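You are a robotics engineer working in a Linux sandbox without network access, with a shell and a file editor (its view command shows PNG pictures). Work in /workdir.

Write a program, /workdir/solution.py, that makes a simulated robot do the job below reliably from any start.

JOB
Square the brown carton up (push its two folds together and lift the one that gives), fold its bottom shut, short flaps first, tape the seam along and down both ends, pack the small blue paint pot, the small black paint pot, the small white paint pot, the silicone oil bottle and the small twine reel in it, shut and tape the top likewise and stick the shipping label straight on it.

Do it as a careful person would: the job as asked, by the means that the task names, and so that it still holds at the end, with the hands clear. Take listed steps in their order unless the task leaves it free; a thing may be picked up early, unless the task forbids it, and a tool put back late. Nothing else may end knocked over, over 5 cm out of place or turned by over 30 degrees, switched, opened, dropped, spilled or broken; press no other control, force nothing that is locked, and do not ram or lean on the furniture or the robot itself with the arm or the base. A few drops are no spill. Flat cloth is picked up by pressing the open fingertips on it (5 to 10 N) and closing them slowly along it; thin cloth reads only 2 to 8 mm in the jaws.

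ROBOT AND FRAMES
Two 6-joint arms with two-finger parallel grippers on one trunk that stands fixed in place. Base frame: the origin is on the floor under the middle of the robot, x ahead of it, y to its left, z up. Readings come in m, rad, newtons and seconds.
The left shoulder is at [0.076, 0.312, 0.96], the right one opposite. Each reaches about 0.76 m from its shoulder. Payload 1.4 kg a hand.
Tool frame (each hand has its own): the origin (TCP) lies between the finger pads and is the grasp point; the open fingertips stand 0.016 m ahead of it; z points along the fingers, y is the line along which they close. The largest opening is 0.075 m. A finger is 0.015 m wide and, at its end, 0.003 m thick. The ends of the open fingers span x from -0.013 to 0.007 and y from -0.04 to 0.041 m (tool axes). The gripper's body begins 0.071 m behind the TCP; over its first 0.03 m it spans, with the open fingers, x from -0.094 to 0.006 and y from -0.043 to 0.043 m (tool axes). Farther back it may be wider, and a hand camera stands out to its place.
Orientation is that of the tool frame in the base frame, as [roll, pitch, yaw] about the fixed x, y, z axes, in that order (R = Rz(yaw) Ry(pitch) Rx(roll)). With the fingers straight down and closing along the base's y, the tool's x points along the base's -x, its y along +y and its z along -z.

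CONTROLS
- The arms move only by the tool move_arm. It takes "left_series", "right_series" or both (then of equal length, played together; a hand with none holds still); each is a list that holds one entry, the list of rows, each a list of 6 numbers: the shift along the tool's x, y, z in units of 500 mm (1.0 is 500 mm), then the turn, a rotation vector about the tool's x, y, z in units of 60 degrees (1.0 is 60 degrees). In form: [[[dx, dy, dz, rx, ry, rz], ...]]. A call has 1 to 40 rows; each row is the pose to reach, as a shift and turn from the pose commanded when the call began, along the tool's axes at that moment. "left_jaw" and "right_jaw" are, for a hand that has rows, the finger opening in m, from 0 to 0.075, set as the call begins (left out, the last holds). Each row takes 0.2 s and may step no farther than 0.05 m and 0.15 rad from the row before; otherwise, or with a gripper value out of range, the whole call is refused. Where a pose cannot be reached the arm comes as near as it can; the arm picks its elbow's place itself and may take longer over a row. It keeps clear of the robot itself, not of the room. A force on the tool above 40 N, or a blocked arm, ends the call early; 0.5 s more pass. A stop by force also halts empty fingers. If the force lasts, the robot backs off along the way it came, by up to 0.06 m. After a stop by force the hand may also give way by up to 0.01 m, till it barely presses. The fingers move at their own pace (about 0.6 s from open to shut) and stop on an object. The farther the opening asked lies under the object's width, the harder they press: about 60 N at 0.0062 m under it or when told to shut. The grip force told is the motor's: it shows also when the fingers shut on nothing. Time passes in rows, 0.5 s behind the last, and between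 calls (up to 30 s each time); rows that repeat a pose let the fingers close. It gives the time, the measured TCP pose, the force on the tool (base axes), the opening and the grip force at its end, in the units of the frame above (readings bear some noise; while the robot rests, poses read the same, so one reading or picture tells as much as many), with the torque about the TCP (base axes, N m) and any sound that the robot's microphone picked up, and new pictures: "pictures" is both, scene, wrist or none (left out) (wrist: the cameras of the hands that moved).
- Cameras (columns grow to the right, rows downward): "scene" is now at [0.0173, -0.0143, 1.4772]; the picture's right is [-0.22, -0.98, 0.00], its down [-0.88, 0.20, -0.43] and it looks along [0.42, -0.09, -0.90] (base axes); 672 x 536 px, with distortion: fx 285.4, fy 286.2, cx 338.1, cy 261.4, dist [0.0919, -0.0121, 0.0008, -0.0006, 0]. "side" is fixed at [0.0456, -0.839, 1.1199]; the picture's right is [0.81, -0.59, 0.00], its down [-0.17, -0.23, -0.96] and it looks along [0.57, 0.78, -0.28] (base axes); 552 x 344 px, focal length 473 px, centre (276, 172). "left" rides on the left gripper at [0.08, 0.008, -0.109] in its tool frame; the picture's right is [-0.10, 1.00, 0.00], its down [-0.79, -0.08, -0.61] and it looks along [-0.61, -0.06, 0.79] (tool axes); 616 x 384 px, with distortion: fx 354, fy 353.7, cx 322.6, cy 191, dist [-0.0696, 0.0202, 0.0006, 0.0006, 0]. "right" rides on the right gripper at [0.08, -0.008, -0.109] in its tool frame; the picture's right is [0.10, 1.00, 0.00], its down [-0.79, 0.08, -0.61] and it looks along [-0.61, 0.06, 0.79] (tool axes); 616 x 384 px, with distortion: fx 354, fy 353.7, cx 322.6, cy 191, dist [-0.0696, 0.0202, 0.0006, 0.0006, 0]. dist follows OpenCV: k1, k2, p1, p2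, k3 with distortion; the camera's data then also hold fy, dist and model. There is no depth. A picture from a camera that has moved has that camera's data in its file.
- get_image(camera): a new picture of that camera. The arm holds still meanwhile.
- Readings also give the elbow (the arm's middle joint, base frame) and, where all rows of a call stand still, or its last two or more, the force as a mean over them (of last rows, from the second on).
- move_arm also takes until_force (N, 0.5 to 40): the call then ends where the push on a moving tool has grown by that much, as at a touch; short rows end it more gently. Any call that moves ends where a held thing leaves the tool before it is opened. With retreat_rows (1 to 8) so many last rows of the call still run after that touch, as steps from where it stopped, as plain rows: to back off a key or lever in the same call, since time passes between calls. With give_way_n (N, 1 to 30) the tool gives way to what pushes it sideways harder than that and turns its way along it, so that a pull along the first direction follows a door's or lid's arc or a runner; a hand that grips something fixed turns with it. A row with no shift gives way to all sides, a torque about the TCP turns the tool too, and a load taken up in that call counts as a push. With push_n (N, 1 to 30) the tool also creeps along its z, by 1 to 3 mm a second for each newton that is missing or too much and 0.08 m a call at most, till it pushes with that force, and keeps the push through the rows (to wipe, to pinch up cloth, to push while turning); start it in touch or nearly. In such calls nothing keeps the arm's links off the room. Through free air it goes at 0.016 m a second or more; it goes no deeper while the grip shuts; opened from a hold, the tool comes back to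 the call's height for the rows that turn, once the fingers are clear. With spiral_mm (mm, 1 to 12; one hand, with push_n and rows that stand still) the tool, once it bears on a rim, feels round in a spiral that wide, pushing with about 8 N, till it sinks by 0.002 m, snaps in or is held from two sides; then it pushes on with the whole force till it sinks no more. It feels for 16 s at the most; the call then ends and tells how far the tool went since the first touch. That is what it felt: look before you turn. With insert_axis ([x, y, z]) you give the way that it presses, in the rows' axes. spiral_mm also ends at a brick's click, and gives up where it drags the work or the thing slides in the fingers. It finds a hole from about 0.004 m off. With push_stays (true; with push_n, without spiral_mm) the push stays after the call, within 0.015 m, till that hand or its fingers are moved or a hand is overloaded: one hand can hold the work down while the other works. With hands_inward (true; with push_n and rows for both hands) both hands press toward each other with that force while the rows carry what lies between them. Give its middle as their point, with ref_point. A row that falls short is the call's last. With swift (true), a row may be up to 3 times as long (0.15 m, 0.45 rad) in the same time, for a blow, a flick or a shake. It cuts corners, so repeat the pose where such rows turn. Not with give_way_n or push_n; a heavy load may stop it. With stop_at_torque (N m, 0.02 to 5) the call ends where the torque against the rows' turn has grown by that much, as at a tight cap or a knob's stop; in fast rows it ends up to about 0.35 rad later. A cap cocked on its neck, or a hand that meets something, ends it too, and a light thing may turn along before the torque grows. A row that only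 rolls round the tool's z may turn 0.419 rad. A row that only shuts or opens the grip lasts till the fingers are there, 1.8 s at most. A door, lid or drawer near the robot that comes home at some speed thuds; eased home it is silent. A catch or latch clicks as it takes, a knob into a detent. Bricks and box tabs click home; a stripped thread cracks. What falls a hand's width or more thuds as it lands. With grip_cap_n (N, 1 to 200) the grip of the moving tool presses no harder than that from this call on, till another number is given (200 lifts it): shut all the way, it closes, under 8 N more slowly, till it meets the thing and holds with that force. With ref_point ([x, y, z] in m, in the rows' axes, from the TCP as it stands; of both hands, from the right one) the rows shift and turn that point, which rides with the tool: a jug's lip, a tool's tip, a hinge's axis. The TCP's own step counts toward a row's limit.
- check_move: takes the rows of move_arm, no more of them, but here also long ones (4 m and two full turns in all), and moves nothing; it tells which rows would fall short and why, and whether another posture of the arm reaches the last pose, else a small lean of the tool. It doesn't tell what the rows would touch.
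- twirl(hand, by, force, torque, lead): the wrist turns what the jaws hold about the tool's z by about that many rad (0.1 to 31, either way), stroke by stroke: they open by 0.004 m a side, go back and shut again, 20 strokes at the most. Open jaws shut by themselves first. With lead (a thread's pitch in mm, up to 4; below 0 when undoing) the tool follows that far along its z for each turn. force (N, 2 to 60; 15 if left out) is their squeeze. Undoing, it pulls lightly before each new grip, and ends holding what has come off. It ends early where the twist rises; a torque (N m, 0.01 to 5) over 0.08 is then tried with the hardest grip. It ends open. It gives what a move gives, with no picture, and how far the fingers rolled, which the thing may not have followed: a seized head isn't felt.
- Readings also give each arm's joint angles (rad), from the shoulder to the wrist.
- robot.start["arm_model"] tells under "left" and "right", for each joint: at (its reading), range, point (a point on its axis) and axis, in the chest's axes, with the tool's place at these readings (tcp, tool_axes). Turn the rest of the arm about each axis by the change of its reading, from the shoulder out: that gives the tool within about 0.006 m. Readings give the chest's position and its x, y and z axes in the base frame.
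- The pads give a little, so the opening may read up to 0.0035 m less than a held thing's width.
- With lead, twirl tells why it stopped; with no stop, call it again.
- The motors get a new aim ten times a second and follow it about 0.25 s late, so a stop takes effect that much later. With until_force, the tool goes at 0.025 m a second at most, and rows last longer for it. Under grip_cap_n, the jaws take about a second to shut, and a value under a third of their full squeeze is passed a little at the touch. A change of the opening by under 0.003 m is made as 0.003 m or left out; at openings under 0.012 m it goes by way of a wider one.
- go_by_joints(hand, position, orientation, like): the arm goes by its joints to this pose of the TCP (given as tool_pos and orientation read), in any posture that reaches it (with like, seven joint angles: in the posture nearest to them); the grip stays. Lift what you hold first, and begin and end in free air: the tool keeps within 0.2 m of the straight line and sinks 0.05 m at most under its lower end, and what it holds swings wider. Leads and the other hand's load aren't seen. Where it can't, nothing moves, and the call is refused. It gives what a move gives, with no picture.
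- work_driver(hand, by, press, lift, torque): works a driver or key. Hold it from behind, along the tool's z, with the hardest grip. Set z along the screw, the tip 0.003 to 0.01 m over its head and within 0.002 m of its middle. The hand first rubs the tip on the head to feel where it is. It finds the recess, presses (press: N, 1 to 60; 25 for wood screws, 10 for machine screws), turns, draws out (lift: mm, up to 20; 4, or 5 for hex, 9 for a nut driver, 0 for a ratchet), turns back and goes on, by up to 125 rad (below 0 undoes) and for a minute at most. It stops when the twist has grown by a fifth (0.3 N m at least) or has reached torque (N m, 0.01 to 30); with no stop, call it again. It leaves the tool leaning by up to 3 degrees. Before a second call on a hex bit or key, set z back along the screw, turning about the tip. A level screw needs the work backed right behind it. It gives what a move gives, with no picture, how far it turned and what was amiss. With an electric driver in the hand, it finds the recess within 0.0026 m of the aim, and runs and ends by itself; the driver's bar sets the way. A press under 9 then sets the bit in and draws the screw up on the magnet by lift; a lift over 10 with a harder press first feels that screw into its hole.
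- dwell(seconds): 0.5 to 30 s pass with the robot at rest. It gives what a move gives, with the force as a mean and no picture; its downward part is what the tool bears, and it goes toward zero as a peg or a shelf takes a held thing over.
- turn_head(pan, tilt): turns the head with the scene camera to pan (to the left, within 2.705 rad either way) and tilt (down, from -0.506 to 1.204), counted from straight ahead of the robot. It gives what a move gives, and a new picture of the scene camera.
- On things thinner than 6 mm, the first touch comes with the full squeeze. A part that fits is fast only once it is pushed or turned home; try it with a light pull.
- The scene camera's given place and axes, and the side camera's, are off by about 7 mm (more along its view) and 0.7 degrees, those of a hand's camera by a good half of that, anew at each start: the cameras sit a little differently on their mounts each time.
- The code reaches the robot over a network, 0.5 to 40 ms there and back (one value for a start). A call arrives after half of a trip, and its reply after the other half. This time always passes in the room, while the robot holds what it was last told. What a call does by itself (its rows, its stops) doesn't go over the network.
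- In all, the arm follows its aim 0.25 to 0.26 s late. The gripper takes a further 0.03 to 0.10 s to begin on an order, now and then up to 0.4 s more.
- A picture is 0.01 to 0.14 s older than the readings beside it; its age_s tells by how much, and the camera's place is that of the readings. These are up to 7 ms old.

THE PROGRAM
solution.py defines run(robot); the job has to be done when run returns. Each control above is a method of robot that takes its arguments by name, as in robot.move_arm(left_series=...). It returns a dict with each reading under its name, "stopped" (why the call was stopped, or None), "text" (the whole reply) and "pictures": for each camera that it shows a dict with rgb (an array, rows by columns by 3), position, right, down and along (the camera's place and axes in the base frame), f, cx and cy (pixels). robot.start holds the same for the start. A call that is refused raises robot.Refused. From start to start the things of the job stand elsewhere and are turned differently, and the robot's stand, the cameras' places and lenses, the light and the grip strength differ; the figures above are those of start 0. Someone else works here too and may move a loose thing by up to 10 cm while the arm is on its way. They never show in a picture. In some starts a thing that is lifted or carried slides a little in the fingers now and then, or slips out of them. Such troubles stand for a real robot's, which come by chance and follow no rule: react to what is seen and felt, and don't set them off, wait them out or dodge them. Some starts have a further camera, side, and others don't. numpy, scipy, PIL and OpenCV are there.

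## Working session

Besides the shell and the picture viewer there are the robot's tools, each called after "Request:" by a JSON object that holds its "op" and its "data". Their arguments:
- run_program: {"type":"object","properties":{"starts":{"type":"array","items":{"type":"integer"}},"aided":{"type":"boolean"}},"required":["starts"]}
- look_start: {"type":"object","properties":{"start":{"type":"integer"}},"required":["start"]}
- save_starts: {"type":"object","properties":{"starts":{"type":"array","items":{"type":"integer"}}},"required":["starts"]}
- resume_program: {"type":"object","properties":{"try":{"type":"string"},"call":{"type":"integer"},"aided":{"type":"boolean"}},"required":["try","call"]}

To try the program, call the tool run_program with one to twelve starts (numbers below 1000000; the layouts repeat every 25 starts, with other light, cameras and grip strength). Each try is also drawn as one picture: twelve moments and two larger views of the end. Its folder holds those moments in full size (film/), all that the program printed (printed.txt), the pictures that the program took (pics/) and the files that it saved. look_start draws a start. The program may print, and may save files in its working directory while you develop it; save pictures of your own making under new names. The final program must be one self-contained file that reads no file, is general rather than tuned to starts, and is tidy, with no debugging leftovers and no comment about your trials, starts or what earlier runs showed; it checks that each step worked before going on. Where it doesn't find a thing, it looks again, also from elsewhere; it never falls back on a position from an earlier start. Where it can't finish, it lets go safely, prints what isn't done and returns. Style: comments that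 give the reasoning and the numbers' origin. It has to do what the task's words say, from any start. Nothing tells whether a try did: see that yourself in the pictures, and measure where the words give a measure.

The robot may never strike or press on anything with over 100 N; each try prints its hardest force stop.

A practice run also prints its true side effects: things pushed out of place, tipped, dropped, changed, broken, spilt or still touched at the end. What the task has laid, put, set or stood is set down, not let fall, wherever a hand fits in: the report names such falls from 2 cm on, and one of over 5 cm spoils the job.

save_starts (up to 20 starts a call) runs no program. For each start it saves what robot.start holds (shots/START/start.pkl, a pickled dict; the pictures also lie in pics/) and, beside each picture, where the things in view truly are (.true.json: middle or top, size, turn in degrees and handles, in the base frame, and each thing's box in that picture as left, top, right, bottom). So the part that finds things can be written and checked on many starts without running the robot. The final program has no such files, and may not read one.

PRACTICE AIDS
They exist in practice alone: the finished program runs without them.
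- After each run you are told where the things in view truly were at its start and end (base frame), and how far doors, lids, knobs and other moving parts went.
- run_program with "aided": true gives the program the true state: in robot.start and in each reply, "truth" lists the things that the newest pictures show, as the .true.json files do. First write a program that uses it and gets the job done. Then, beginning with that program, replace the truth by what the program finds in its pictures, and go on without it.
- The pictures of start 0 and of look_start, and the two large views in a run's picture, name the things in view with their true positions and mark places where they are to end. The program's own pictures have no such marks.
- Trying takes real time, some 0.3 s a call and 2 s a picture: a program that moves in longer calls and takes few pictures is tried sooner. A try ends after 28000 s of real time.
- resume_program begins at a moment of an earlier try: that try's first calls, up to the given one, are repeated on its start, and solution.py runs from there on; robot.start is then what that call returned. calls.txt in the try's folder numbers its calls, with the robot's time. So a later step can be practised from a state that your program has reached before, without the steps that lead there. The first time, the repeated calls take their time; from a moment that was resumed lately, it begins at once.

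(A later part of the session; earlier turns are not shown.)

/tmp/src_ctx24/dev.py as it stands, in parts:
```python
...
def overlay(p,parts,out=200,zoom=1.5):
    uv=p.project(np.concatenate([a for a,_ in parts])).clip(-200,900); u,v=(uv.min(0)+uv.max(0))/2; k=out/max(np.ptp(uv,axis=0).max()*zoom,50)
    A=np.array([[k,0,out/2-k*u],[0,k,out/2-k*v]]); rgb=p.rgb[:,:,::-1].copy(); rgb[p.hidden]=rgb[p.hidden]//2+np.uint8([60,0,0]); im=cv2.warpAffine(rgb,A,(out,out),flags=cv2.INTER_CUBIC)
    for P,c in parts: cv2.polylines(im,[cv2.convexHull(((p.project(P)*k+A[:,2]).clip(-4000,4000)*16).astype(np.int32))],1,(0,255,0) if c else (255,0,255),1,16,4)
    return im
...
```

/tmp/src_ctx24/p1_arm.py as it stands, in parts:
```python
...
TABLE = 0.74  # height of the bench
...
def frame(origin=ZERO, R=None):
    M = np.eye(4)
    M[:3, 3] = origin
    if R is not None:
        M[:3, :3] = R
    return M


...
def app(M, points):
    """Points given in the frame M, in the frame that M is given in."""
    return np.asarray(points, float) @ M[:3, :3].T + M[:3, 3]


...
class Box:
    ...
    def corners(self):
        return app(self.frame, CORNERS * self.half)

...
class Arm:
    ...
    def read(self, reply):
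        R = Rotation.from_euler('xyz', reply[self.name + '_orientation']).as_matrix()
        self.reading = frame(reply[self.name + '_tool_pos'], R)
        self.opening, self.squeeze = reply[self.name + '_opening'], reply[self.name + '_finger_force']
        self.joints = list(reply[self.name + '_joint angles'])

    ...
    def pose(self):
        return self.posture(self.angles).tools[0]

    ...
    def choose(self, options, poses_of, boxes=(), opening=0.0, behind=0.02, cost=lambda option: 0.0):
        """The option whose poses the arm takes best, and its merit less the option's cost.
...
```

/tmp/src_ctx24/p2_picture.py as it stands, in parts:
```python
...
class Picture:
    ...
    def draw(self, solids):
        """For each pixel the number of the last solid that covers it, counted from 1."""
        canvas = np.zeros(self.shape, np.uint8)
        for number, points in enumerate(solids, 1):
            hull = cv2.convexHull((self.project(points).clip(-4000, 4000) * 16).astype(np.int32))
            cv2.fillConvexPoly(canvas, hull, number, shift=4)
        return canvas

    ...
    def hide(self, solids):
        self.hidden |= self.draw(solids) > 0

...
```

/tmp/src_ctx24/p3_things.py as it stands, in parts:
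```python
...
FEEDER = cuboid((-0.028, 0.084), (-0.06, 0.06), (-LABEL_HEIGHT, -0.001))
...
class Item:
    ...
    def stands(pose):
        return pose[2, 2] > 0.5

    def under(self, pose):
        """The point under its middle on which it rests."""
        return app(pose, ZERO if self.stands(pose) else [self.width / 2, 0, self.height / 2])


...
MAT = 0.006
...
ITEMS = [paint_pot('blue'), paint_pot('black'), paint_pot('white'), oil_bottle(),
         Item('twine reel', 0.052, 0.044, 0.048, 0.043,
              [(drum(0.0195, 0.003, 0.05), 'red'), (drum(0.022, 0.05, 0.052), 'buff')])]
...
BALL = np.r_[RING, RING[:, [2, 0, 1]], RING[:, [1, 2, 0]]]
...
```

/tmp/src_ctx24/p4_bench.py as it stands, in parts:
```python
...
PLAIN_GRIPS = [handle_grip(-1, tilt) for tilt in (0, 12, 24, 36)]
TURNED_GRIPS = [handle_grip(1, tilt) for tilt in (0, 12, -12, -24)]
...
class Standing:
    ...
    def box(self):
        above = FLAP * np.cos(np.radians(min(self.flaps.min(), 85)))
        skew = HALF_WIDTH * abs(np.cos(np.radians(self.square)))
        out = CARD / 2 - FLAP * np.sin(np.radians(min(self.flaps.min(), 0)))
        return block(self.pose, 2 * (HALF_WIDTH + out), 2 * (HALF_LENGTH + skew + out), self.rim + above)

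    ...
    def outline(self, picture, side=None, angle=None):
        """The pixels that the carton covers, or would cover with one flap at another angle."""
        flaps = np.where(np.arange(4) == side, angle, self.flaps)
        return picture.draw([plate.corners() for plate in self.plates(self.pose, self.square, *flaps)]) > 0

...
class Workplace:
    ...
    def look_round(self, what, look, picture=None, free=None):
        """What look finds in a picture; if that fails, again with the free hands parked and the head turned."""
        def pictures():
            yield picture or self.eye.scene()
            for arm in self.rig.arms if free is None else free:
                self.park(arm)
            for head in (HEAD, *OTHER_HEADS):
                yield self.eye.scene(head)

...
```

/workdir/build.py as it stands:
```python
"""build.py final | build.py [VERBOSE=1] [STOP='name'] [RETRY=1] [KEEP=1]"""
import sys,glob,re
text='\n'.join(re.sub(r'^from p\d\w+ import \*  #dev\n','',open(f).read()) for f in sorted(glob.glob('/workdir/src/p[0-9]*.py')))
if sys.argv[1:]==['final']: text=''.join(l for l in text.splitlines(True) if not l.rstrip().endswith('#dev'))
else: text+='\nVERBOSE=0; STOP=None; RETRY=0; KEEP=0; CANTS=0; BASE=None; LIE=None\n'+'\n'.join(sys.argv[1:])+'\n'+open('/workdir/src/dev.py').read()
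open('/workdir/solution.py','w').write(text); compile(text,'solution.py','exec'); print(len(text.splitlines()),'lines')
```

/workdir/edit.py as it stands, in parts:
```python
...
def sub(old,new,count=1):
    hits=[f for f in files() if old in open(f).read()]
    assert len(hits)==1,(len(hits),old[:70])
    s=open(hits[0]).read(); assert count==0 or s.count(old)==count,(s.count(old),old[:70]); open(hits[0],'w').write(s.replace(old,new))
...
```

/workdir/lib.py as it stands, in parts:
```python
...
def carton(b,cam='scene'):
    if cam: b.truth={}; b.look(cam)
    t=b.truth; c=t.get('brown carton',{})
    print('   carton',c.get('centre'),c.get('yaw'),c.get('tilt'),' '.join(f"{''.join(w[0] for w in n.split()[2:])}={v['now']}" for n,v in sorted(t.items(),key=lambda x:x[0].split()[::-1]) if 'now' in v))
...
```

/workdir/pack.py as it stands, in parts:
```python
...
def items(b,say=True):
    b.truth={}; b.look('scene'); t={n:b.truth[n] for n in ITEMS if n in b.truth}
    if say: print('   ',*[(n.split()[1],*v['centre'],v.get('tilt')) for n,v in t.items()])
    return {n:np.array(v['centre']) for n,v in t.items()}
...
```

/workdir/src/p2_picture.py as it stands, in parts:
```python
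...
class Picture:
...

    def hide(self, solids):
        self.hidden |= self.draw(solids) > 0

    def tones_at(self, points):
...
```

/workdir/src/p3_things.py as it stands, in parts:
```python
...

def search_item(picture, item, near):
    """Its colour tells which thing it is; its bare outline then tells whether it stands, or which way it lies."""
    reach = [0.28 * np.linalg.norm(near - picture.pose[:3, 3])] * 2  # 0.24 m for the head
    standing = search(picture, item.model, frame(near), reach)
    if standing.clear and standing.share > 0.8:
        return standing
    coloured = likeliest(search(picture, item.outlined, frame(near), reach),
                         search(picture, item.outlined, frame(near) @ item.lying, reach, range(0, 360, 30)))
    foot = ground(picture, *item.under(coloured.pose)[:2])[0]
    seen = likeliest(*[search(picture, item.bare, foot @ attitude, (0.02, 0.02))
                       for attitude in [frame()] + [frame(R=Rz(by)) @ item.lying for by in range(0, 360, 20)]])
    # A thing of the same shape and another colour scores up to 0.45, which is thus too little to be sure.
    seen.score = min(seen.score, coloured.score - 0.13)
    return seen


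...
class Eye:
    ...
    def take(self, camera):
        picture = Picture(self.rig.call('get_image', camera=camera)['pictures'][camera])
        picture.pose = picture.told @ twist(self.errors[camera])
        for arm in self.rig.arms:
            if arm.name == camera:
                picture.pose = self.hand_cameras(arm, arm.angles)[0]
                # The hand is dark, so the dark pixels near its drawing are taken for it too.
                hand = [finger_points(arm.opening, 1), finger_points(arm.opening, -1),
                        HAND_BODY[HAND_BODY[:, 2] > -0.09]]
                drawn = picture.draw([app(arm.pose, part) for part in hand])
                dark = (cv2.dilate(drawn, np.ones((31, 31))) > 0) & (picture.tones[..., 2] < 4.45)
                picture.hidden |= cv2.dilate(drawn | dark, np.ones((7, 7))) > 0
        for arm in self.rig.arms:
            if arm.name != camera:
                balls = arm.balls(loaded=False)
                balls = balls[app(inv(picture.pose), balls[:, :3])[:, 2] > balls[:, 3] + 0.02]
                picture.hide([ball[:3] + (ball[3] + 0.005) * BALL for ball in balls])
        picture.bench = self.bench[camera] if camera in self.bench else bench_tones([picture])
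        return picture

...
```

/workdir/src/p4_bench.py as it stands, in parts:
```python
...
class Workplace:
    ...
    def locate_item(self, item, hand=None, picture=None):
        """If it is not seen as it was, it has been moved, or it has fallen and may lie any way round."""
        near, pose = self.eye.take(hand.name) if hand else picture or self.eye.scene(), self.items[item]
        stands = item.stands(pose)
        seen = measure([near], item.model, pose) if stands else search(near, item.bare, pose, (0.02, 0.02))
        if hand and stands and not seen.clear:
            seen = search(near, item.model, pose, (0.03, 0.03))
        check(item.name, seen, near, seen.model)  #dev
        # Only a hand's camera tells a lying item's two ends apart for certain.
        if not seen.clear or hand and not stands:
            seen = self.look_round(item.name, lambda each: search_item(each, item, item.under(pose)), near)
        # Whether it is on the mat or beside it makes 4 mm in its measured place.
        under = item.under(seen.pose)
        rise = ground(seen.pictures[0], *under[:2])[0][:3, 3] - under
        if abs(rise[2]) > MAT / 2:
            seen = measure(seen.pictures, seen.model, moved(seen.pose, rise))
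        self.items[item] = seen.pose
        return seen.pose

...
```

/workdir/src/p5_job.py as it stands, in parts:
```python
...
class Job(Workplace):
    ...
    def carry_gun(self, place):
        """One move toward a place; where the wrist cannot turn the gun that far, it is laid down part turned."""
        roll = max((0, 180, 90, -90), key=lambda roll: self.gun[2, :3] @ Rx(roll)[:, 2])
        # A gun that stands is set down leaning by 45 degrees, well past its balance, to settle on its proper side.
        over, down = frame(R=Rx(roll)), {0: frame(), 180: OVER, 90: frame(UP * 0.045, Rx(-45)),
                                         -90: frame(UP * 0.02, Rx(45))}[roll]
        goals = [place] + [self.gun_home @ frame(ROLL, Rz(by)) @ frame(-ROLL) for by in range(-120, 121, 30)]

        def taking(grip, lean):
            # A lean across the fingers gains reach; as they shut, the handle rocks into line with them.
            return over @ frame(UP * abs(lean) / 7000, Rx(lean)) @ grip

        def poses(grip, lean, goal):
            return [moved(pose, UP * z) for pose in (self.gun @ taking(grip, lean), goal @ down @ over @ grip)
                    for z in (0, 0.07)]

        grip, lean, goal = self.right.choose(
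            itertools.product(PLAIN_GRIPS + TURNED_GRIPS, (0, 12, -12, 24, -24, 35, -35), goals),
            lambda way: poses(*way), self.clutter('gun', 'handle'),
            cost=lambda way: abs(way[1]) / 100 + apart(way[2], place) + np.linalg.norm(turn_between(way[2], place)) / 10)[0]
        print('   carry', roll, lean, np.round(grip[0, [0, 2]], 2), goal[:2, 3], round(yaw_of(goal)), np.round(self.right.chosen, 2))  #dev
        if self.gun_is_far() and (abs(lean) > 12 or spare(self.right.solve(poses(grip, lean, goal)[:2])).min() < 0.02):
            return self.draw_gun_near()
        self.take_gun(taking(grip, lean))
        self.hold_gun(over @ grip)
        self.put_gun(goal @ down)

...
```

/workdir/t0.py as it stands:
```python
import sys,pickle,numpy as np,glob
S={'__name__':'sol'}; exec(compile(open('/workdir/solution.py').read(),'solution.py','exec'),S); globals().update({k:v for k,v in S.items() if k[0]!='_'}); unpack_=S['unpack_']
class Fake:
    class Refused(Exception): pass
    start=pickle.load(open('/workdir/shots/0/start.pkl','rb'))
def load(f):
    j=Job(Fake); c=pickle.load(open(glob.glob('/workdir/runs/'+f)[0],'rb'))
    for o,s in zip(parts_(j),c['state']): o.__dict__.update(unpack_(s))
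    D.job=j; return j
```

```bash
cd /workdir && cat src/p1_arm.py
```

```text
"""Square up a flat carton, shut and tape its bottom, pack it, shut and tape its top and label it.

The file has four parts: geometry, the arms, the cameras, and the job.
Lengths are in m and forces in N; joint angles are in rad, all other angles in degrees.
"""
import itertools
import re

import cv2
import numpy as np
from scipy.ndimage import map_coordinates
from scipy.optimize import least_squares
from scipy.sparse.csgraph import dijkstra
from scipy.spatial.distance import cdist
from scipy.spatial.transform import Rotation


class Trouble(Exception):
    """A step did not come off."""


class Blocked(Trouble):
    """An arm has come up against something, and the robot has taken its push away."""


# ---------------------------------------------------------------------------------------------
# Geometry
# ---------------------------------------------------------------------------------------------

ZERO = np.zeros(3)
UP = np.array([0.0, 0.0, 1.0])
CORNERS = np.array(list(itertools.product((-1.0, 1.0), repeat=3)))
TABLE = 0.74  # height of the bench


def unit(v):
    return np.asarray(v, float) / np.linalg.norm(v)


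def turn(axis, degrees):
    c, s = np.cos(np.radians(degrees)), np.sin(np.radians(degrees))
    i, j = (axis + 1) % 3, (axis + 2) % 3
    R = np.eye(3)
    R[i, i], R[i, j], R[j, i], R[j, j] = c, -s, s, c
    return R


def Rx(degrees):
    return turn(0, degrees)


def Ry(degrees):
    return turn(1, degrees)


def Rz(degrees):
    return turn(2, degrees)


def axes(z, x):
    """The rotation with this z axis whose x axis comes nearest to x."""
    z = unit(z)
    y = unit(np.cross(z, x))
    return np.c_[np.cross(y, z), y, z]


def frame(origin=ZERO, R=None):
    M = np.eye(4)
    M[:3, 3] = origin
    if R is not None:
        M[:3, :3] = R
    return M


def on_table(x, y, yaw=0.0):
    return frame([x, y, TABLE], Rz(yaw))


def inv(M):
    return frame(-M[:3, :3].T @ M[:3, 3], M[:3, :3].T)


def app(M, points):
    """Points given in the frame M, in the frame that M is given in."""
    return np.asarray(points, float) @ M[:3, :3].T + M[:3, 3]


def moved(M, shift):
    return frame(M[:3, 3] + shift, M[:3, :3])


def twist(x):
    """The frame of a shift and a rotation vector."""
    return frame(x[:3], Rotation.from_rotvec(x[3:]).as_matrix())


def turn_between(A, B):
    return Rotation.from_matrix(A[:3, :3].T @ B[:3, :3]).as_rotvec()


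def apart(A, B):
    return np.linalg.norm(A[:3, 3] - B[:3, 3])


def blend(A, B, u):
    R = A[:3, :3] @ Rotation.from_rotvec(turn_between(A, B) * u).as_matrix()
    return frame(A[:3, 3] * (1 - u) + B[:3, 3] * u, R)


def yaw_of(M):
    return np.degrees(np.arctan2(M[1, 0], M[0, 0]))


def wrapped(degrees, period=360):
    return (degrees + period / 2) % period - period / 2


class Box:
    """A cuboid round the origin of a frame."""

    def __init__(self, M, size):
        self.frame, self.half = M, np.asarray(size, float) / 2

    def corners(self):
        return app(self.frame, CORNERS * self.half)

    def distance(self, points):
        beyond = np.abs(app(inv(self.frame), points)) - self.half
        return np.linalg.norm(beyond.clip(0), axis=-1) + beyond.max(-1).clip(None, 0)


def block(foot, x, y, height):
    """A box that stands on the origin of a frame."""
    return Box(foot @ frame(UP * height / 2), [x, y, height])


def distance(points, boxes):
    return np.min([np.ones(points.shape[:-1])] + [box.distance(points) for box in boxes], axis=0)


# ---------------------------------------------------------------------------------------------
# The arms
# ---------------------------------------------------------------------------------------------

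# Links and ranges as robot.start["arm_model"] gives them, without the joint that stays locked.
SHOULDER = np.array([0.06, 0.3, 0.96])
SHOULDER_OUT, UPPER_ARM, FOREARM, FOREARM_BEND, WRIST = 0.02, 0.264, 0.25224, 0.2402, 0.074
TOOL = np.array([0.044, 0.0, 0.166])
# The elbow's range begins 0.2 rad past the stretched arm, where the arm would lose its reach.
LOW = np.array([-2.583, -1.536, FOREARM_BEND + 0.2, -1.536, 0.035, -2.059])
HIGH = np.array([3.019, 2.059, 3.054, 1.536, 3.107, 2.059])

# Each joint is a servo spring (N m/rad) with dry friction (N m). Its gear bends too (rad/N m),
# which the motor's reading does not show.
SERVO = np.array([80.0, 80.0, 80.0, 10.0, 10.0, 10.0])
FRICTION = np.array([0.27, 0.9, 0.65, 0.07, 0.055, 0.065])
GEAR = np.array([0.001, 0.001, 0.001, 0.015, 0.015, 0.015])
GIVE = 1 / SERVO + GEAR
HAND_WEIGHT, HAND_MIDDLE = 10.0, np.array([-0.038, 0.0, -0.115])

# Places on the hand, in tool axes: the middle of the fingertips, their camera-side corner, the pads' middle.
TIP = np.array([-0.003, 0.0, 0.016])
HEEL = np.array([0.006, 0.0, 0.016])
PAD = np.array([-0.005, 0.0, 0.006])
# A finger is a wedge: z along it, how far its back reaches along -x, and its thickness.
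FINGER = np.array([(0.016, -0.012, 0.003), (0.008, -0.017, 0.005), (0.0, -0.022, 0.007),
                   (-0.01, -0.03, 0.01), (-0.02, -0.038, 0.012), (-0.03, -0.048, 0.015),
                   (-0.04, -0.058, 0.018), (-0.05, -0.075, 0.023), (-0.058, -0.097, 0.028),
                   (-0.071, -0.097, 0.028)])
HAND_BODY = np.array(
    [(x, y, z) for x in (-0.088, -0.057, -0.025, 0.006) for y in (-0.043, 0, 0.043)
     for z in (-0.073, -0.087)]
    + [(-0.044 + 0.03 * np.cos(a), 0.03 * np.sin(a), z) for a in np.arange(8) * np.pi / 4
       for z in (-0.105, -0.125, -0.145)]
    + [(-0.095, y, -0.108) for y in (-0.015, 0.015)])
HAND_CAMERA = np.array(
    [(x, 0, -0.112) for x in (0.01, 0.035, 0.06)]
    + [(0.086 + x, y, -0.117 + z) for x, z in ((0.017, 0), (-0.017, 0), (0, 0.017), (0, -0.017))
       for y in (-0.02, 0.02)])
# Balls (x, y, z, radius) that hold the hand, and the radii of those along the links.
HAND_BALLS = np.array([(-0.005, 0, -0.01, 0.03), (-0.04, 0, -0.07, 0.06), (-0.044, 0, -0.12, 0.045),
                       (0.03, 0, -0.112, 0.025), (0.086, 0, -0.117, 0.03)])
LINK_RADII = np.array([0.036, 0.036, 0.045, 0.035, 0.05, 0.05, 0.05, 0.05, 0.055, 0.055])
TRUNK = [Box(frame([0, 0, 0.5]), [0.316, 0.75, 0.73]), Box(frame([0, 0, 0.945]), [0.18, 0.82, 0.15]),
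         Box(frame([0, 0, 1.25]), [0.14, 0.16, 0.6])]
BENCH = Box(frame([0.72, 0, TABLE - 0.1]), [1.0, 2.0, 0.2])
# About how far the hand moves for one rad of each joint.
LEVERS = np.array([0.45, 0.4, 0.35, 0.25, 0.2, 0.12])
DICE = np.random.default_rng(0)


def aim(heading, tilt, roll=0.0):
    """Fingers that lean by tilt from straight down toward a heading; roll 0: camera underneath."""
    return Rz(heading) @ Ry(-tilt) @ np.diag([-1.0, 1.0, -1.0]) @ Rz(roll)


def touching(point, R, part=TIP):
    """The tool pose that puts this part of the hand on the point."""
    return frame(point - R @ part, R)


def finger_points(opening, side):
    return np.array([(x, side * (opening / 2 + y), z) for z, back, thick in FINGER
                     for x in np.linspace(back, HEEL[0], 2 + int(-back / 0.025))
                     for y in (0, thick)])


def hand_points(opening):
    return np.r_[finger_points(opening, 1), finger_points(opening, -1), HAND_BODY, HAND_CAMERA]


class Load:
    """What a hand carries: balls that hold it, its weight and its middle, in tool axes."""

    def __init__(self, balls=(), weight=0.0, middle=ZERO):
        self.balls, self.weight, self.middle = np.reshape(balls, (-1, 4)), weight, middle


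class Posture:
    """An arm's links for rows of joint angles; side is 1 for the right arm and -1 for the left."""

    def __init__(self, side, angles):
        q = np.atleast_2d(angles)
        out = np.c_[np.cos(q[:, 0]), side * np.sin(q[:, 0]), np.zeros(len(q))]
        across = np.c_[-out[:, 1], out[:, 0], out[:, 2]]

        def link(drop):
            return np.sin(drop)[:, None] * out + np.cos(drop)[:, None] * UP

        base = np.tile(SHOULDER * [1, -side, 1], (len(q), 1))
        shoulder = base + SHOULDER_OUT * out
        elbow = shoulder + UPPER_ARM * link(q[:, 1])
        wrist = elbow + FOREARM * link(q[:, 1] + q[:, 2] - FOREARM_BEND)
        drop = q[:, 1:4].sum(1)
        ahead, under = link(drop), link(drop + np.pi / 2)
        palm = wrist + WRIST * ahead
        hand = Rotation.from_euler('XZ', side * np.c_[q[:, 4] - np.pi / 2, q[:, 5]]).as_matrix()
        self.tools = np.tile(np.eye(4), (len(q), 1, 1))
        self.tools[:, :3, :3] = R = np.stack([under, across, ahead], 2) @ hand
        self.tools[:, :3, 3] = palm + R @ TOOL
        self.pivots = np.stack([base, shoulder, elbow, wrist, palm, palm], 1)
        self.axes = np.stack([side * UP + 0 * out, across, across, across, side * under,
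                              side * R[:, :, 2]], 1)
        self.links = np.stack(
            [palm, palm - 0.05 * under, wrist, wrist - 0.04 * under + 0.03 * ahead]
            + [elbow + (wrist - elbow) * u for u in (0, 0.25, 0.5, 0.75)]
            + [shoulder + (elbow - shoulder) * u for u in (0.33, 0.66)], 1)

    def carry(self, points):
        """Points in tool axes, in the base frame."""
        return np.atleast_2d(points) @ self.tools[:, :3, :3].transpose(0, 2, 1) + self.tools[:, None, :3, 3]

    def levers(self, part):
        """How that part of the hand moves with each joint; times a force: the joints' torques."""
        return np.cross(self.axes, self.carry(part) - self.pivots)

    def sag(self):
        return GEAR * -HAND_WEIGHT * self.levers(HAND_MIDDLE)[..., 2]


def angles_for(side, tools):
    """Joint angles for tool poses; the elbow comes out overstretched where they lie too far."""
    tools = np.reshape(tools, (-1, 4, 4))
    R = tools[:, :3, :3]
    palm = tools[:, :3, 3] - R @ TOOL - SHOULDER * [1, -side, 1]
    swing = np.arctan2(palm[:, 1], palm[:, 0])
    out = np.c_[np.cos(swing), np.sin(swing), 0 * swing]
    across = np.cross(UP, out)
    drop = np.arctan2((R[:, :, 2] * out).sum(1), R[:, 2, 2]) % (2 * np.pi)
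    ahead = np.sin(drop)[:, None] * out + np.cos(drop)[:, None] * UP
    wrist = palm - SHOULDER_OUT * out - WRIST * ahead
    bend = ((wrist ** 2).sum(1) - UPPER_ARM ** 2 - FOREARM ** 2) / (2 * UPPER_ARM * FOREARM)
    bend = np.arccos(bend.clip(-1, 1)) - (bend - 1).clip(0)
    upper = (np.arctan2((wrist * out).sum(1), wrist[:, 2])
             - np.arctan2(FOREARM * np.sin(bend), UPPER_ARM + FOREARM * np.cos(bend)))
    hand = np.stack([np.cross(across, ahead), across, ahead], 1) @ R
    return np.c_[side * swing, upper, bend + FOREARM_BEND, drop - upper - bend - FOREARM_BEND,
                 np.pi / 2 + side * np.arctan2(-hand[:, 1, 2], hand[:, 2, 2]),
                 side * np.arctan2(-hand[:, 0, 1], hand[:, 0, 0])]


def spare(angles):
    """How far the joints stay from the ends of their ranges."""
    return np.minimum(angles - LOW, HIGH - angles).min(-1)


def find_route(start, goal, above, room, margin):
    """Way points in joint space along which room(angles) keeps the margin, or None.

    From an end that has less room the way has to draw clear steadily; the postures above the ends
    help with that. Detours come from a random roadmap whose edges are checked when a shortest path
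    first uses them.
    """
    ends = np.array([start, goal])
    at_ends = np.minimum(room(ends), margin) - 0.002

    def free(Q):
        return room(Q) >= np.minimum(margin, (at_ends + (0.1 + 4 * margin) * cdist(Q * LEVERS, ends * LEVERS)).min(1))

    def open_between(a, b):
        return free(np.linspace(a, b, 2 + int(np.linalg.norm((a - b) * LEVERS) / 0.012))).all()

    if open_between(start, goal):
        return [goal]
    for spread in (0.08, 0.14, 0.2):
        Q = start + DICE.uniform(-0.2, 1.2, (300, 1)).clip(0, 1) * (goal - start)
        Q += DICE.normal(size=Q.shape) * DICE.uniform(0.2, 1, (300, 1)) * spread / LEVERS.clip(0.3)
        Q = np.r_[above, Q].clip(LOW + 0.08, HIGH - 0.08)
        Q = np.r_[ends, Q[free(Q)][:120]]
        lengths, checked = cdist(Q * LEVERS, Q * LEVERS) ** 1.3, set()
        for _ in range(400):
            cost, onward = dijkstra(lengths, indices=1, return_predecessors=True)
            if np.isinf(cost[0]):
                break
            way = [0]
            while way[-1] != 1:
                way.append(onward[way[-1]])
            for i, j in zip(way, way[1:]):
                if (i, j) not in checked and not open_between(Q[i], Q[j]):
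                    lengths[i, j] = lengths[j, i] = 0
                    break
                checked.add((i, j))
            else:
                return list(Q[way[1:]])
    return None


class Arm:
    """One arm. Poses given to it and read from it are true ones, angles are the motors'."""

    def __init__(self, rig, name):
        self.rig, self.name, self.side = rig, name, 1 if name == 'right' else -1
        self.zero = np.zeros(6)  # true minus read joint angles, from the calibration
        self.load = Load()
        self.read(rig.robot.start)
        self.sent = self.reading

    def read(self, reply):
        R = Rotation.from_euler('xyz', reply[self.name + '_orientation']).as_matrix()
        self.reading = frame(reply[self.name + '_tool_pos'], R)
        self.opening, self.squeeze = reply[self.name + '_opening'], reply[self.name + '_finger_force']
        self.joints = list(reply[self.name + '_joint angles'])

    @property
    def other(self):
        return self.rig.left if self.side > 0 else self.rig.right

    @property
    def ordered(self):
        return angles_for(self.side, self.sent)[0]

    @property
    def angles(self):
        """The motors' angles, less what the servos' pull bends the gears."""
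        read = angles_for(self.side, self.reading)[0]
        return read - GEAR * SERVO * (self.ordered - read)

    @property
    def pose(self):
        return self.posture(self.angles).tools[0]

    def posture(self, angles):
        return Posture(self.side, angles + self.zero + Posture(self.side, angles + self.zero).sag())

    def solve(self, poses):
        true = angles_for(self.side, poses)
        return true - self.zero - Posture(self.side, true).sag()

    def heading(self, point):
        """The direction from the shoulder to a point."""
        return np.degrees(np.arctan2(point[1] + self.side * SHOULDER[1], point[0] - SHOULDER[0]))

    def give(self, angles, push=ZERO, part=TIP):
        """How far the joints give under the load and when the part pushes with that force."""
        at = Posture(self.side, angles)
        return GIVE * (at.levers(part)[0] @ push + at.levers(self.load.middle)[0, :, 2] * self.load.weight)

    def target(self, pose, push=ZERO, part=TIP, lag=0.0):
        """The angles to order for a pose. Out of range the part keeps its place and the hand leans."""
        q = self.solve(pose)[0]
        ahead = lag + self.give(q.clip(LOW, HIGH), push, part)
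        # An arm that trails its order by 0.1 m is taken for blocked.
        ahead *= min(1, 0.08 / (np.linalg.norm(ahead @ Posture(self.side, q).levers(ZERO)[0]) + 1e-6))
        low, high = LOW + 0.03 - ahead.clip(None, 0), HIGH - 0.03 - ahead.clip(0)
        if ((q < low) | (q > high)).any():
            def miss(angles):
                tool = self.posture(angles).tools[0]
                return np.r_[app(tool, part) - app(pose, part), 0.02 * turn_between(pose, tool)]

            best = least_squares(miss, q.clip(low + 0.01, high - 0.01), bounds=(low, high), gtol=1e-9)
            if np.linalg.norm(best.fun) > 0.015:
                raise Trouble(f'the {self.name} hand cannot reach {pose[:3, 3].round(2)}')
            q = best.x
        return q + ahead

    def lag(self, cap, push=ZERO, part=TIP):
        """How far the joints trail the order, scaled down to what a force of cap newtons would do."""
        q = self.angles
        lag = self.ordered - q - self.give(q, push, part)
        force = np.linalg.lstsq(Posture(self.side, q).levers(TIP)[0] * GIVE[:, None], lag, rcond=None)[0]
        return lag * min(1.0, cap / (np.linalg.norm(force) + 1e-6))

    def balls(self, loaded=True):
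        """Balls that hold the arm as it stands, and its load."""
        at = self.posture(self.angles)
        hand = np.r_[HAND_BALLS, self.load.balls] if loaded else HAND_BALLS
        return np.c_[np.r_[at.carry(hand[:, :3])[0], at.links[0]], np.r_[hand[:, 3], LINK_RADII]]

    def room(self, angles, boxes, opening=0.0, balls=None, behind=0.02):
        """For each row of angles the least distance from the boxes, the balls and the trunk.

        Only the parts of the fingers count whose z lies under behind.
        """
        at, hand = Posture(self.side, angles + self.zero), hand_points(opening)
        hand = np.r_[np.c_[hand, np.zeros(len(hand))][hand[:, 2] < behind], self.load.balls]
        points = np.concatenate([at.carry(hand[:, :3]), at.links], 1)
        gaps = distance(points, boxes)
        if balls is not None:
            between = cdist(points.reshape(-1, 3), balls[:, :3]) - balls[:, 3]
            gaps = np.minimum(gaps, between.min(1).reshape(gaps.shape))
        # The last five balls lie on the upper arm and the elbow, which belong next to the trunk.
        gaps[:, :-5] = np.minimum(gaps[:, :-5], distance(points[:, :-5], TRUNK))
        return (gaps - np.r_[hand[:, 3], LINK_RADII]).min(1)

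    def choose(self, options, poses_of, boxes=(), opening=0.0, behind=0.02, cost=lambda option: 0.0):
        """The option whose poses the arm takes best, and its merit less the option's cost.

        The merit is 0 with 0.12 rad to spare in the joints and 15 mm of room, and falls below that.
        """
        options = list(options)
        q = self.solve([poses_of(option) for option in options])
        joints = spare(q).reshape(len(options), -1).min(1)
        room = self.room(q.clip(LOW, HIGH), boxes, opening, behind=behind).reshape(len(options), -1).min(1)
        merits = 1.5 * (joints - 0.12).clip(None, 0) + 12 * (room - 0.015).clip(None, 0)
        merits -= [cost(option) for option in options]
        self.chosen = joints[merits.argmax()], room[merits.argmax()]  #dev
        return options[merits.argmax()], merits.max()

    def go(self, *poses, push=ZERO, part=TIP, **options):
        """Move along straight lines through the poses."""
        last, way = self.pose, []
        for pose in poses:
            pieces = 1 + int(apart(last, pose) / 0.04)
            way += [self.target(blend(last, pose, (i + 1) / pieces), push, part) for i in range(pieces)]
            last = pose
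        self.rig.play({self: way}, **options)

    def lead(self, poses, cap=8.0, push=ZERO, part=TIP, jaw=None, step=0.02):
        """Bring the hand to each pose in turn, ordering it ahead by what it trails (up to cap N)."""
        for pose in poses:
            self.rig.play({self: [self.target(pose, push, part, self.lag(cap, push, part))]}, step, jaw)

    def travel(self, pose, boxes, jaw=None):
        """Move to a pose through free air, round the boxes and the other arm."""
        if not self.load.weight and self.squeeze > 5 and self.opening > 0.001:
            self.grip(0.06)  # they have caught something by mistake
        for _ in range(4):
            if self.room(self.angles[None], boxes, self.opening)[0] < 0:
                self.go(moved(self.pose, UP * 0.03))
        opening, balls = max(self.opening, jaw or 0.0), self.other.balls()
        goal = self.target(pose)
        above = self.solve([moved(end, UP * z) for end in (self.pose, pose) for z in (0.04, 0.08)])
        # A moving arm strays from its way by up to 20 mm. Where only a narrower way is open, it goes slowly.
        for margin, step in ((0.04, 0.045), (0.018, 0.035), (0.005, 0.02)):
            way = find_route(self.angles.clip(LOW, HIGH), goal - self.give(goal), above,
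                             lambda Q: self.room(Q, [BENCH, *boxes], opening, balls), margin)
            if way is not None:
                return self.rig.play({self: [q + self.give(q) for q in way]}, step, jaw)
            print('    NARROW', D.n, self.name, margin)  #dev
        raise Trouble(f'the {self.name} arm finds no way to {pose[:3, 3].round(2)}')

    def grip(self, jaw, force=None):
        """Set the fingers and wait for them; a force caps this and all later grips."""
        cap = {} if force is None else {'grip_cap_n': force}
        self.rig.play({self: [self.ordered] * 4}, jaw=jaw, **cap)
        return self.opening


class Rig:
    """The robot: its two arms, and the calls that move them."""

    def __init__(self, robot):
        self.robot = robot
        self.left, self.right = Arm(self, 'left'), Arm(self, 'right')
        self.arms = self.left, self.right
        self.heard = ''  #dev

    def call(self, control, **arguments):
        try:
            reply = getattr(self.robot, control)(**arguments)
        except self.robot.Refused as why:
            raise Trouble(f'{control} was refused: {why}') from why
        if 'left_tool_pos' in reply:
            for arm in self.arms:
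                arm.read(reply)
        self.heard += str(reply.get('heard') or '')  #dev
        return reply

    def play(self, ways, step=0.03, jaw=None, patience=2, brushes=0, **options):
        """Move arms through equally many way points (angles), in rows of at most step metres."""
        rows = {arm: [arm.ordered] for arm in ways}
        for points in zip(*ways.values()):
            goals = {arm: q.clip(LOW + 0.005, HIGH - 0.005) for arm, q in zip(ways, points)}
            count = 1
            for arm, goal in goals.items():
                tools = Posture(arm.side, np.linspace(rows[arm][-1], goal, 11)).tools
                for A, B in zip(tools, tools[1:]):
                    # A row may turn 0.15 rad; short rows turn less in proportion.
                    turned = np.linalg.norm(turn_between(A, B)) / min(0.135, 6 * step)
                    count = max(count, int(np.ceil(10 * max(apart(A, B) / step, turned))))
            for arm, goal in goals.items():
                rows[arm] += list(np.linspace(rows[arm][-1], goal, count + 1)[1:])
        idle = {arm: [arm.ordered] for arm in self.arms if arm not in ways}
        for first in range(1, len(rows[arm]), 40):
            stopped = self.send({arm: Q[first:first + 40] for arm, Q in rows.items()}, jaw, options)
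            if not stopped:
                continue
            # Fingers that only brush past a flap count as having held it and lost it.
            brushed = 'left the tool' in stopped and not any(arm.load.weight for arm in ways)
            row = re.search(r'row (\d+)', stopped)
            if not row or not (brushed and brushes < 30 or 'short by' in stopped and patience):
                raise (Blocked if 'blocked' in stopped else Trouble)(f'a move ended early: {stopped}')
            if brushed and idle:
                self.play(idle)
            if brushed and idle and brushes % 5 == 4:
                jaw = min(arm.opening + 0.004, 0.075)  # a flap that is cocked between them stops every row
            rest = {arm: Q[first + int(row[1]) - brushed:] for arm, Q in rows.items()}
            if rest[arm]:
                self.play(rest, step, jaw, patience - (not brushed), brushes + brushed, **options)
            return

    def send(self, rows, jaw, options):
        """One call of move_arm. Returns why it ended early, or None."""
        arguments = dict(options)
        tools = {arm: [arm.sent, *Posture(arm.side, Q).tools] for arm, Q in rows.items()}
        for arm in rows:
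            arguments[arm.name + '_series'] = [[
                np.r_[app(inv(arm.sent), M[:3, 3]) / 0.5, turn_between(arm.sent, M) / (np.pi / 3)].tolist()
                for M in tools[arm][1:]]]
            if jaw is not None:
                arguments[arm.name + '_jaw'] = float(jaw)
        reply = self.call('move_arm', **arguments)
        if reply['stopped']:
            # After a stop of either arm, the rows of both count from where the hands are.
            for arm in self.arms:
                arm.sent = arm.reading
            print('    STOP' if 'left the tool' not in reply['stopped'] else '    lost', D.n, [a.name for a in rows], reply['stopped'][:90] if 'left the tool' not in reply['stopped'] else '')  #dev
            return reply['stopped']
        short = {arm: re.search(r'row (\d+).*short by ([\d.]+) m and ([\d.]+) rad', str(text))
                 for arm in rows for key, text in reply.items() if key.startswith(arm.name + ' hand')}
        short = {arm: found for arm, found in short.items() if found}
        for arm in rows:
            # A row that falls short is the call's last, for both arms.
            last = min([int(found[1]) for found in short.values()] + [len(rows[arm])])
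            before, arm.sent = tools[arm][last - 1:last + 1]
            if arm in short:
                missing = max(float(short[arm][2]) / (apart(before, arm.sent) + 0.002),
                              float(short[arm][3]) / (np.linalg.norm(turn_between(before, arm.sent)) + 0.02))
                self.order_anew(arm, blend(arm.sent, before, min(1.5 * missing, 1)))
        return next((found[0] for found in short.values()), None)

    def order_anew(self, arm, tool):
        """The robot does not tell where it aims after a row fell short, so it is given a pose outright."""
        arm.sent = tool
        try:
            self.call('go_by_joints', hand=arm.name, position=tool[:3, 3].tolist(), like=arm.joints,
                      orientation=Rotation.from_matrix(tool[:3, :3]).as_euler('xyz').tolist())
        except Trouble as why:
            print(f'The {arm.name} arm may aim some millimetres off: {why}.')

    def lead(self, pairs, cap=6.0, step=0.02):
        """Arm.lead for both hands at once, through pairs of poses (left, right)."""
        for pair in pairs:
            self.play({arm: [arm.target(pose, lag=arm.lag(cap))] for arm, pose in zip(self.arms, pair)}, step)
```

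```bash
cd /workdir && cat > /tmp/e.py <<'EOF'
from edit import *
sub("import itertools\n", "import copy\nimport itertools\n")
sub('''    def hide(self, solids):
        self.hidden |= self.draw(solids) > 0
''','''    def without(self, solids):
        """The same picture with these solids hidden too."""
        other = copy.copy(self)
        other.hidden = self.hidden | (self.draw(solids) > 0)
        return other
''')
sub('''                picture.hide([ball[:3] + (ball[3] + 0.005) * BALL for ball in balls])''',
'''                picture = picture.without([ball[:3] + (ball[3] + 0.005) * BALL for ball in balls])''')
sub('''def search_item(picture, item, near):
    """Its colour tells which thing it is; its bare outline then tells whether it stands, or which way it lies."""''',
'''def search_item(picture, item, near, others):
    """Its colour tells which thing it is; its bare outline then tells whether it stands, or which way it lies.

    The solids of other things are left out of that, for any corner of them would pass for such an outline.
    """''')
sub('''        return standing
    coloured =''','''        return standing
    picture = picture.without(others)
    coloured =''')
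sub('''            seen = self.look_round(item.name, lambda each: search_item(each, item, item.under(pose)), near)''',
'''            others = [app(self.feeder, FEEDER), self.carton.box().corners()]
            seen = self.look_round(item.name, lambda each: search_item(each, item, item.under(pose), others), near)''')
sub('''        grip, lean, goal = self.right.choose(
            itertools.product(PLAIN_GRIPS + TURNED_GRIPS, (0''','''        # Where it stands, the backs of the fingers would shut on its steel plate, so they take it farther back.
        grips = [frame([-0.022 * (abs(roll) == 90), 0, 0]) @ grip for grip in PLAIN_GRIPS] + TURNED_GRIPS
        grip, lean, goal = self.right.choose(
            itertools.product(grips, (0''')
EOF
PYTHONPATH=. python /tmp/e.py; grep -n "\.hide(" src/*.py; ls runs/142_start128/see*.pkl | head -50; cat /tmp/t2.py; grep -n "black" runs/142_start128/out.txt | cut -c1-150 | head -60
```

```text
runs/142_start128/see0068_002.pkl
runs/142_start128/see0116_012.pkl
runs/142_start128/see0186_028.pkl
runs/142_start128/see0188_030.pkl
runs/142_start128/see0188_031.pkl
runs/142_start128/see0189_032.pkl
runs/142_start128/see0191_033.pkl
runs/142_start128/see0193_034.pkl
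runs/142_start128/see0198_036.pkl
runs/142_start128/see0202_039.pkl
runs/142_start128/see0202_040.pkl
runs/142_start128/see0221_045.pkl
runs/142_start128/see0221_046.pkl
runs/142_start128/see0234_051.pkl
runs/142_start128/see0234_052.pkl
runs/142_start128/see0251_057.pkl
runs/142_start128/see0251_058.pkl
runs/142_start128/see0267_063.pkl
runs/142_start128/see0267_064.pkl
runs/142_start128/see0271_066.pkl
runs/142_start128/see0271_067.pkl
runs/142_start128/see0275_069.pkl
runs/142_start128/see0275_070.pkl
exec(open('t0.py').read())
import time
ims=[]
for f in ['105_start26/see0602_123','105_start26/see0613_132','105_start26/see0556_115','141_start154/see0586_116','141_start154/see0699_152','141_start154/see0721_162','141_start154/see0746_173','141_start167/see0611_124','141_start167/see0622_133','136_start106/see0615_140','136_start113/see0549_110','136_start113/see0587_128','136_start106/see0546_112','105_start26/see0522_105','105_start26/see0525_107']:
    d,what,M,shape,t=pickle.load(open('runs/'+f+'.pkl','rb'))
    it=[i for i in ITEMS if i.name==what][0]
    p=object.__new__(Picture); p.__dict__.update(d); t0=time.time()
    hand=p.shape[0]<400
    r=[search(p,it.outlined,frame(it.under(M))@A,(0.08,0.08) if hand else (0.24,0.24),T) for A,T in ((frame(),(0,)),(it.lying,range(0,360,30)))]
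    b=max(r,key=lambda s:s.merit)
    sil=lambda M:[(q,'thing') for q,_ in it.outlined(M)]
    u=it.under(b.pose); u=ground(p,*u[:2])[0]
    h=np.degrees(np.arctan2(b.pose[1,2],b.pose[0,2]))+180
    r=[search(p,sil,u@A,(0.02,0.02)) for A in (frame(),frame(R=Rz(h))@it.lying,frame(R=Rz(h+180))@it.lying)]
    v=[x for n,x in t.items() if what in n]; v=v[0] if v else {}
    print(f[9:],what[:5],'hand' if hand else 'scene',v.get('centre',[0,0])[:2],v.get('tilt'),v.get('yaw'),round(b.score,2),*[f'| {it.under(s.pose)[:2]} {np.degrees(np.arctan2(s.pose[1,2],s.pose[0,2])):.0f} {s.share:.2f} {s.score:.2f} {s.doubt[:2].max()*1e3:.1f}' for s in r],f'{time.time()-t0:.1f}s')
    b=max(r,key=lambda s:s.merit); ims.append(overlay(p,it.outlined(b.pose),200,2.0))
while len(ims)%8: ims.append(ims[0]*0)
cv2.imwrite('v/m.png',np.vstack([np.hstack(ims[i:i+8]) for i in range(0,len(ims),8)]))
52:   176 see black paint pot [0.403 0.038] 0 1.00 0.85 1.6 e [-7.  3.] 0 
54:   186 UNSURE black paint pot [0.403 0.038] 0 0.00 -0.06 10.0 e [-79.  28.] 94 
55:   186 see black paint pot [ 0.512 -0.08 ] 80 0.57 0.53 3.0 e [ 35. -60.] 94 lying 80 -94.0 
57:   188 UNSURE black paint pot [ 0.513 -0.08 ] 80 0.45 0.56 3.3 e [ 36. -60.] 94 lying 80 -94.0 
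58:   188 UNSURE black paint pot [ 0.526 -0.021] -103 0.53 0.48 3.6 e [ 37. -60.] 94 lying -103 -94.0 
59:   189 UNSURE black paint pot [ 0.522 -0.021] -100 0.52 0.52 3.4 e [ 35. -61.] 94 lying -100 -94.0 
60:   191 UNSURE black paint pot [ 0.502 -0.054] -21 0.54 0.49 2.5 e [ 48. -74.] 94 lying -21 -94.0 
61:   193 UNSURE black paint pot [ 0.524 -0.018] -101 0.54 0.55 3.9 e [ 36. -57.] 94 lying -101 -94.0 
62:Could not stand 1: the black paint pot is not to be seen.
66:   198 UNSURE black paint pot [ 0.512 -0.08 ] 80 0.55 0.59 3.1 e [ 35. -60.] 94 lying 80 -94.0 
67:   198 see black paint pot [ 0.52  -0.022] -99 0.57 0.54 3.3 e [ 33. -61.] 94 lying -99 -94.0 
69:   200 see black paint pot [ 0.524 -0.022] -100 0.58 0.58 3.6 e [ 37. -61.] 94 lying -100 -94.0 
70:   202 UNSURE black paint pot [ 0.522 -0.005] -100 0.14 0.35 6.5 e [ 35. -44.] 94 lying -100 -94.0 
71:   202 UNSURE black paint pot [ 0.476 -0.002] 123 0.53 0.30 2.5 e [-22.  13.] 94 lying 123 -94.0 
72:   204 see black paint pot [ 0.524 -0.022] -100 0.56 0.51 3.5 e [ 37. -62.] 94 lying -100 -94.0 
75:Could not stand 1: the fingers missed the black paint pot.
79:   217 see black paint pot [ 0.52  -0.021] -97 0.57 0.58 3.2 e [ 34. -61.] 95 lying -97 -94.0 
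81:   219 see black paint pot [ 0.52  -0.022] -97 0.57 0.57 3.7 e [ 34. -62.] 95 lying -97 -94.0 
82:   221 UNSURE black paint pot [ 0.518 -0.016] -95 0.12 0.32 8.7 e [ 33. -56.] 95 lying -95 -94.0 
83:   221 UNSURE black paint pot [0.478 0.003] 140 0.46 0.30 2.2 e [-27.  12.] 95 lying 140 -94.0 
84:   223 see black paint pot [ 0.522 -0.021] -102 0.62 0.53 3.0 e [ 33. -60.] 95 lying -102 -94.0 
90:   230 see black paint pot [ 0.523 -0.022] -100 0.62 0.58 3.4 e [ 35. -61.] 95 lying -100 -94.0 
92:   232 see black paint pot [ 0.522 -0.02 ] -101 0.64 0.53 3.4 e [ 34. -60.] 95 lying -101 -94.0 
93:   234 UNSURE black paint pot [0.521 0.007] -102 0.12 0.34 5.7 e [ 33. -32.] 95 lying -102 -94.0 
94:   234 UNSURE black paint pot [ 0.52  -0.092] 101 0.30 0.37 7.7 e [ 32. -73.] 95 lying 101 -94.0 
95:   236 see black paint pot [ 0.523 -0.021] -100 0.65 0.53 3.9 e [ 36. -61.] 95 lying -100 -94.0 
102:   247 see black paint pot [ 0.52 -0.02] -100 0.59 0.56 3.3 e [ 33. -60.] 94 lying -100 -94.0 
104:   249 see black paint pot [ 0.519 -0.021] -98 0.66 0.54 3.3 e [ 33. -60.] 94 lying -98 -94.0 
105:   251 UNSURE black paint pot [0.52 0.01] -100 0.10 0.31 7.0 e [ 33. -30.] 95 lying -100 -94.0 
106:   251 UNSURE black paint pot [ 0.499 -0.074] 19 0.22 0.33 8.2 e [ 45. -74.] 95 lying 19 -94.0 
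107:   253 see black paint pot [ 0.519 -0.02 ] -100 0.58 0.51 3.3 e [ 31. -60.] 95 lying -100 -94.0 
114:   263 see black paint pot [ 0.519 -0.019] -99 0.60 0.55 3.3 e [ 33. -58.] 95 lying -99 -94.0 
116:   265 see black paint pot [ 0.522 -0.018] -99 0.63 0.55 3.6 e [ 35. -57.] 95 lying -99 -94.0 
117:   267 UNSURE black paint pot [ 0.514 -0.017] -99 0.03 0.29 9.8 e [ 28. -57.] 95 lying -99 -94.0 
118:   267 UNSURE black paint pot [0.482 0.018] -178 0.42 0.28 3.5 e [-30.   7.] 95 lying -178 -94.0 
119:   269 see black paint pot [ 0.512 -0.018] -85 0.67 0.51 3.5 e [ 32. -58.] 95 lying -85 -94.0 
120:   271 UNSURE black paint pot [ 0.511 -0.016] -84 0.09 0.25 6.4 e [ 32. -55.] 95 lying -84 -94.0 
121:   271 UNSURE black paint pot [ 0.525 -0.104] 100 0.12 0.28 9.9 e [ 37. -84.] 95 lying 100 -94.0 
122:   273 see black paint pot [ 0.521 -0.017] -101 0.63 0.52 3.9 e [ 34. -57.] 95 lying -101 -94.0 
123:   275 UNSURE black paint pot [0.522 0.002] -101 0.11 0.31 7.0 e [ 34. -38.] 95 lying -101 -94.0 
124:   275 UNSURE black paint pot [ 0.499 -0.064] 20 0.19 0.34 8.6 e [ 45. -64.] 95 lying 20 -94.0 
125:   277 see black paint pot [ 0.51  -0.017] -82 0.67 0.51 3.4 e [ 32. -56.] 95 lying -82 -94.0 
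```

```bash
cd /workdir && python build.py VERBOSE=1 RETRY=1 >/dev/null; cat > /tmp/t3.py <<'EOF'
exec(open('t0.py').read())
import time,glob
j=load(sorted(glob.glob('runs/142_start128/ck*.pkl'))[-1][5:])
ims=[]
for f in ['see0188_030','see0189_032','see0191_033','see0193_034','see0198_036','see0202_039','see0221_045','see0251_057']:
    d,what,M,shape,t=pickle.load(open('runs/142_start128/'+f+'.pkl','rb'))
    it=[i for i in ITEMS if i.name==what][0]
    p=object.__new__(Picture); p.__dict__.update(d); t0=time.time()
    s=search_item(p,it,np.array([0.44,0.03,TABLE+MAT]),[app(j.feeder,FEEDER)])
    v=[x for n,x in t.items() if what in n]; v=v[0] if v else {}
    print(f,v.get('centre'),v.get('yaw'),it.under(s.pose)[:2],it.stands(s.pose),f'{np.degrees(np.arctan2(s.pose[1,2],s.pose[0,2])):.0f} {s.share:.2f} {s.score:.2f} {s.doubt[:2].max()*1e3:.1f}',f'{time.time()-t0:.1f}s')
    ims.append(overlay(s.pictures[0],it.outlined(s.pose),260,3.0))
cv2.imwrite('v/m.png',np.vstack([np.hstack(ims[i:i+4]) for i in range(0,len(ims),4)]))
EOF
python /tmp/t3.py
```

```text
see0188_030 [0.482, 0.01, 0.762] -94.0 [0.484 0.012] False -0 1.00 0.40 2.5 5.8s
see0189_032 [0.482, 0.01, 0.762] -94.0 [0.484 0.01 ] False 0 0.97 0.39 2.5 5.9s
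see0191_033 [0.482, 0.01, 0.762] -94.0 [0.461 0.014] False 161 0.74 0.39 2.7 5.6s
see0193_034 [0.482, 0.01, 0.762] -94.0 [0.475 0.015] True 0 1.00 0.48 2.2 8.9s
see0198_036 [0.482, 0.01, 0.762] -94.0 [0.484 0.016] False 19 0.94 0.43 2.3 5.5s
see0202_039 [0.482, 0.01, 0.762] -94.0 [0.462 0.022] False 121 0.54 0.35 2.2 1.9s
see0221_045 [0.482, 0.01, 0.762] -94.0 [0.463 0.021] False 121 0.58 0.40 2.1 1.8s
see0251_057 [0.482, 0.01, 0.762] -94.0 [0.463 0.021] False 121 0.60 0.38 2.3 1.7s
```

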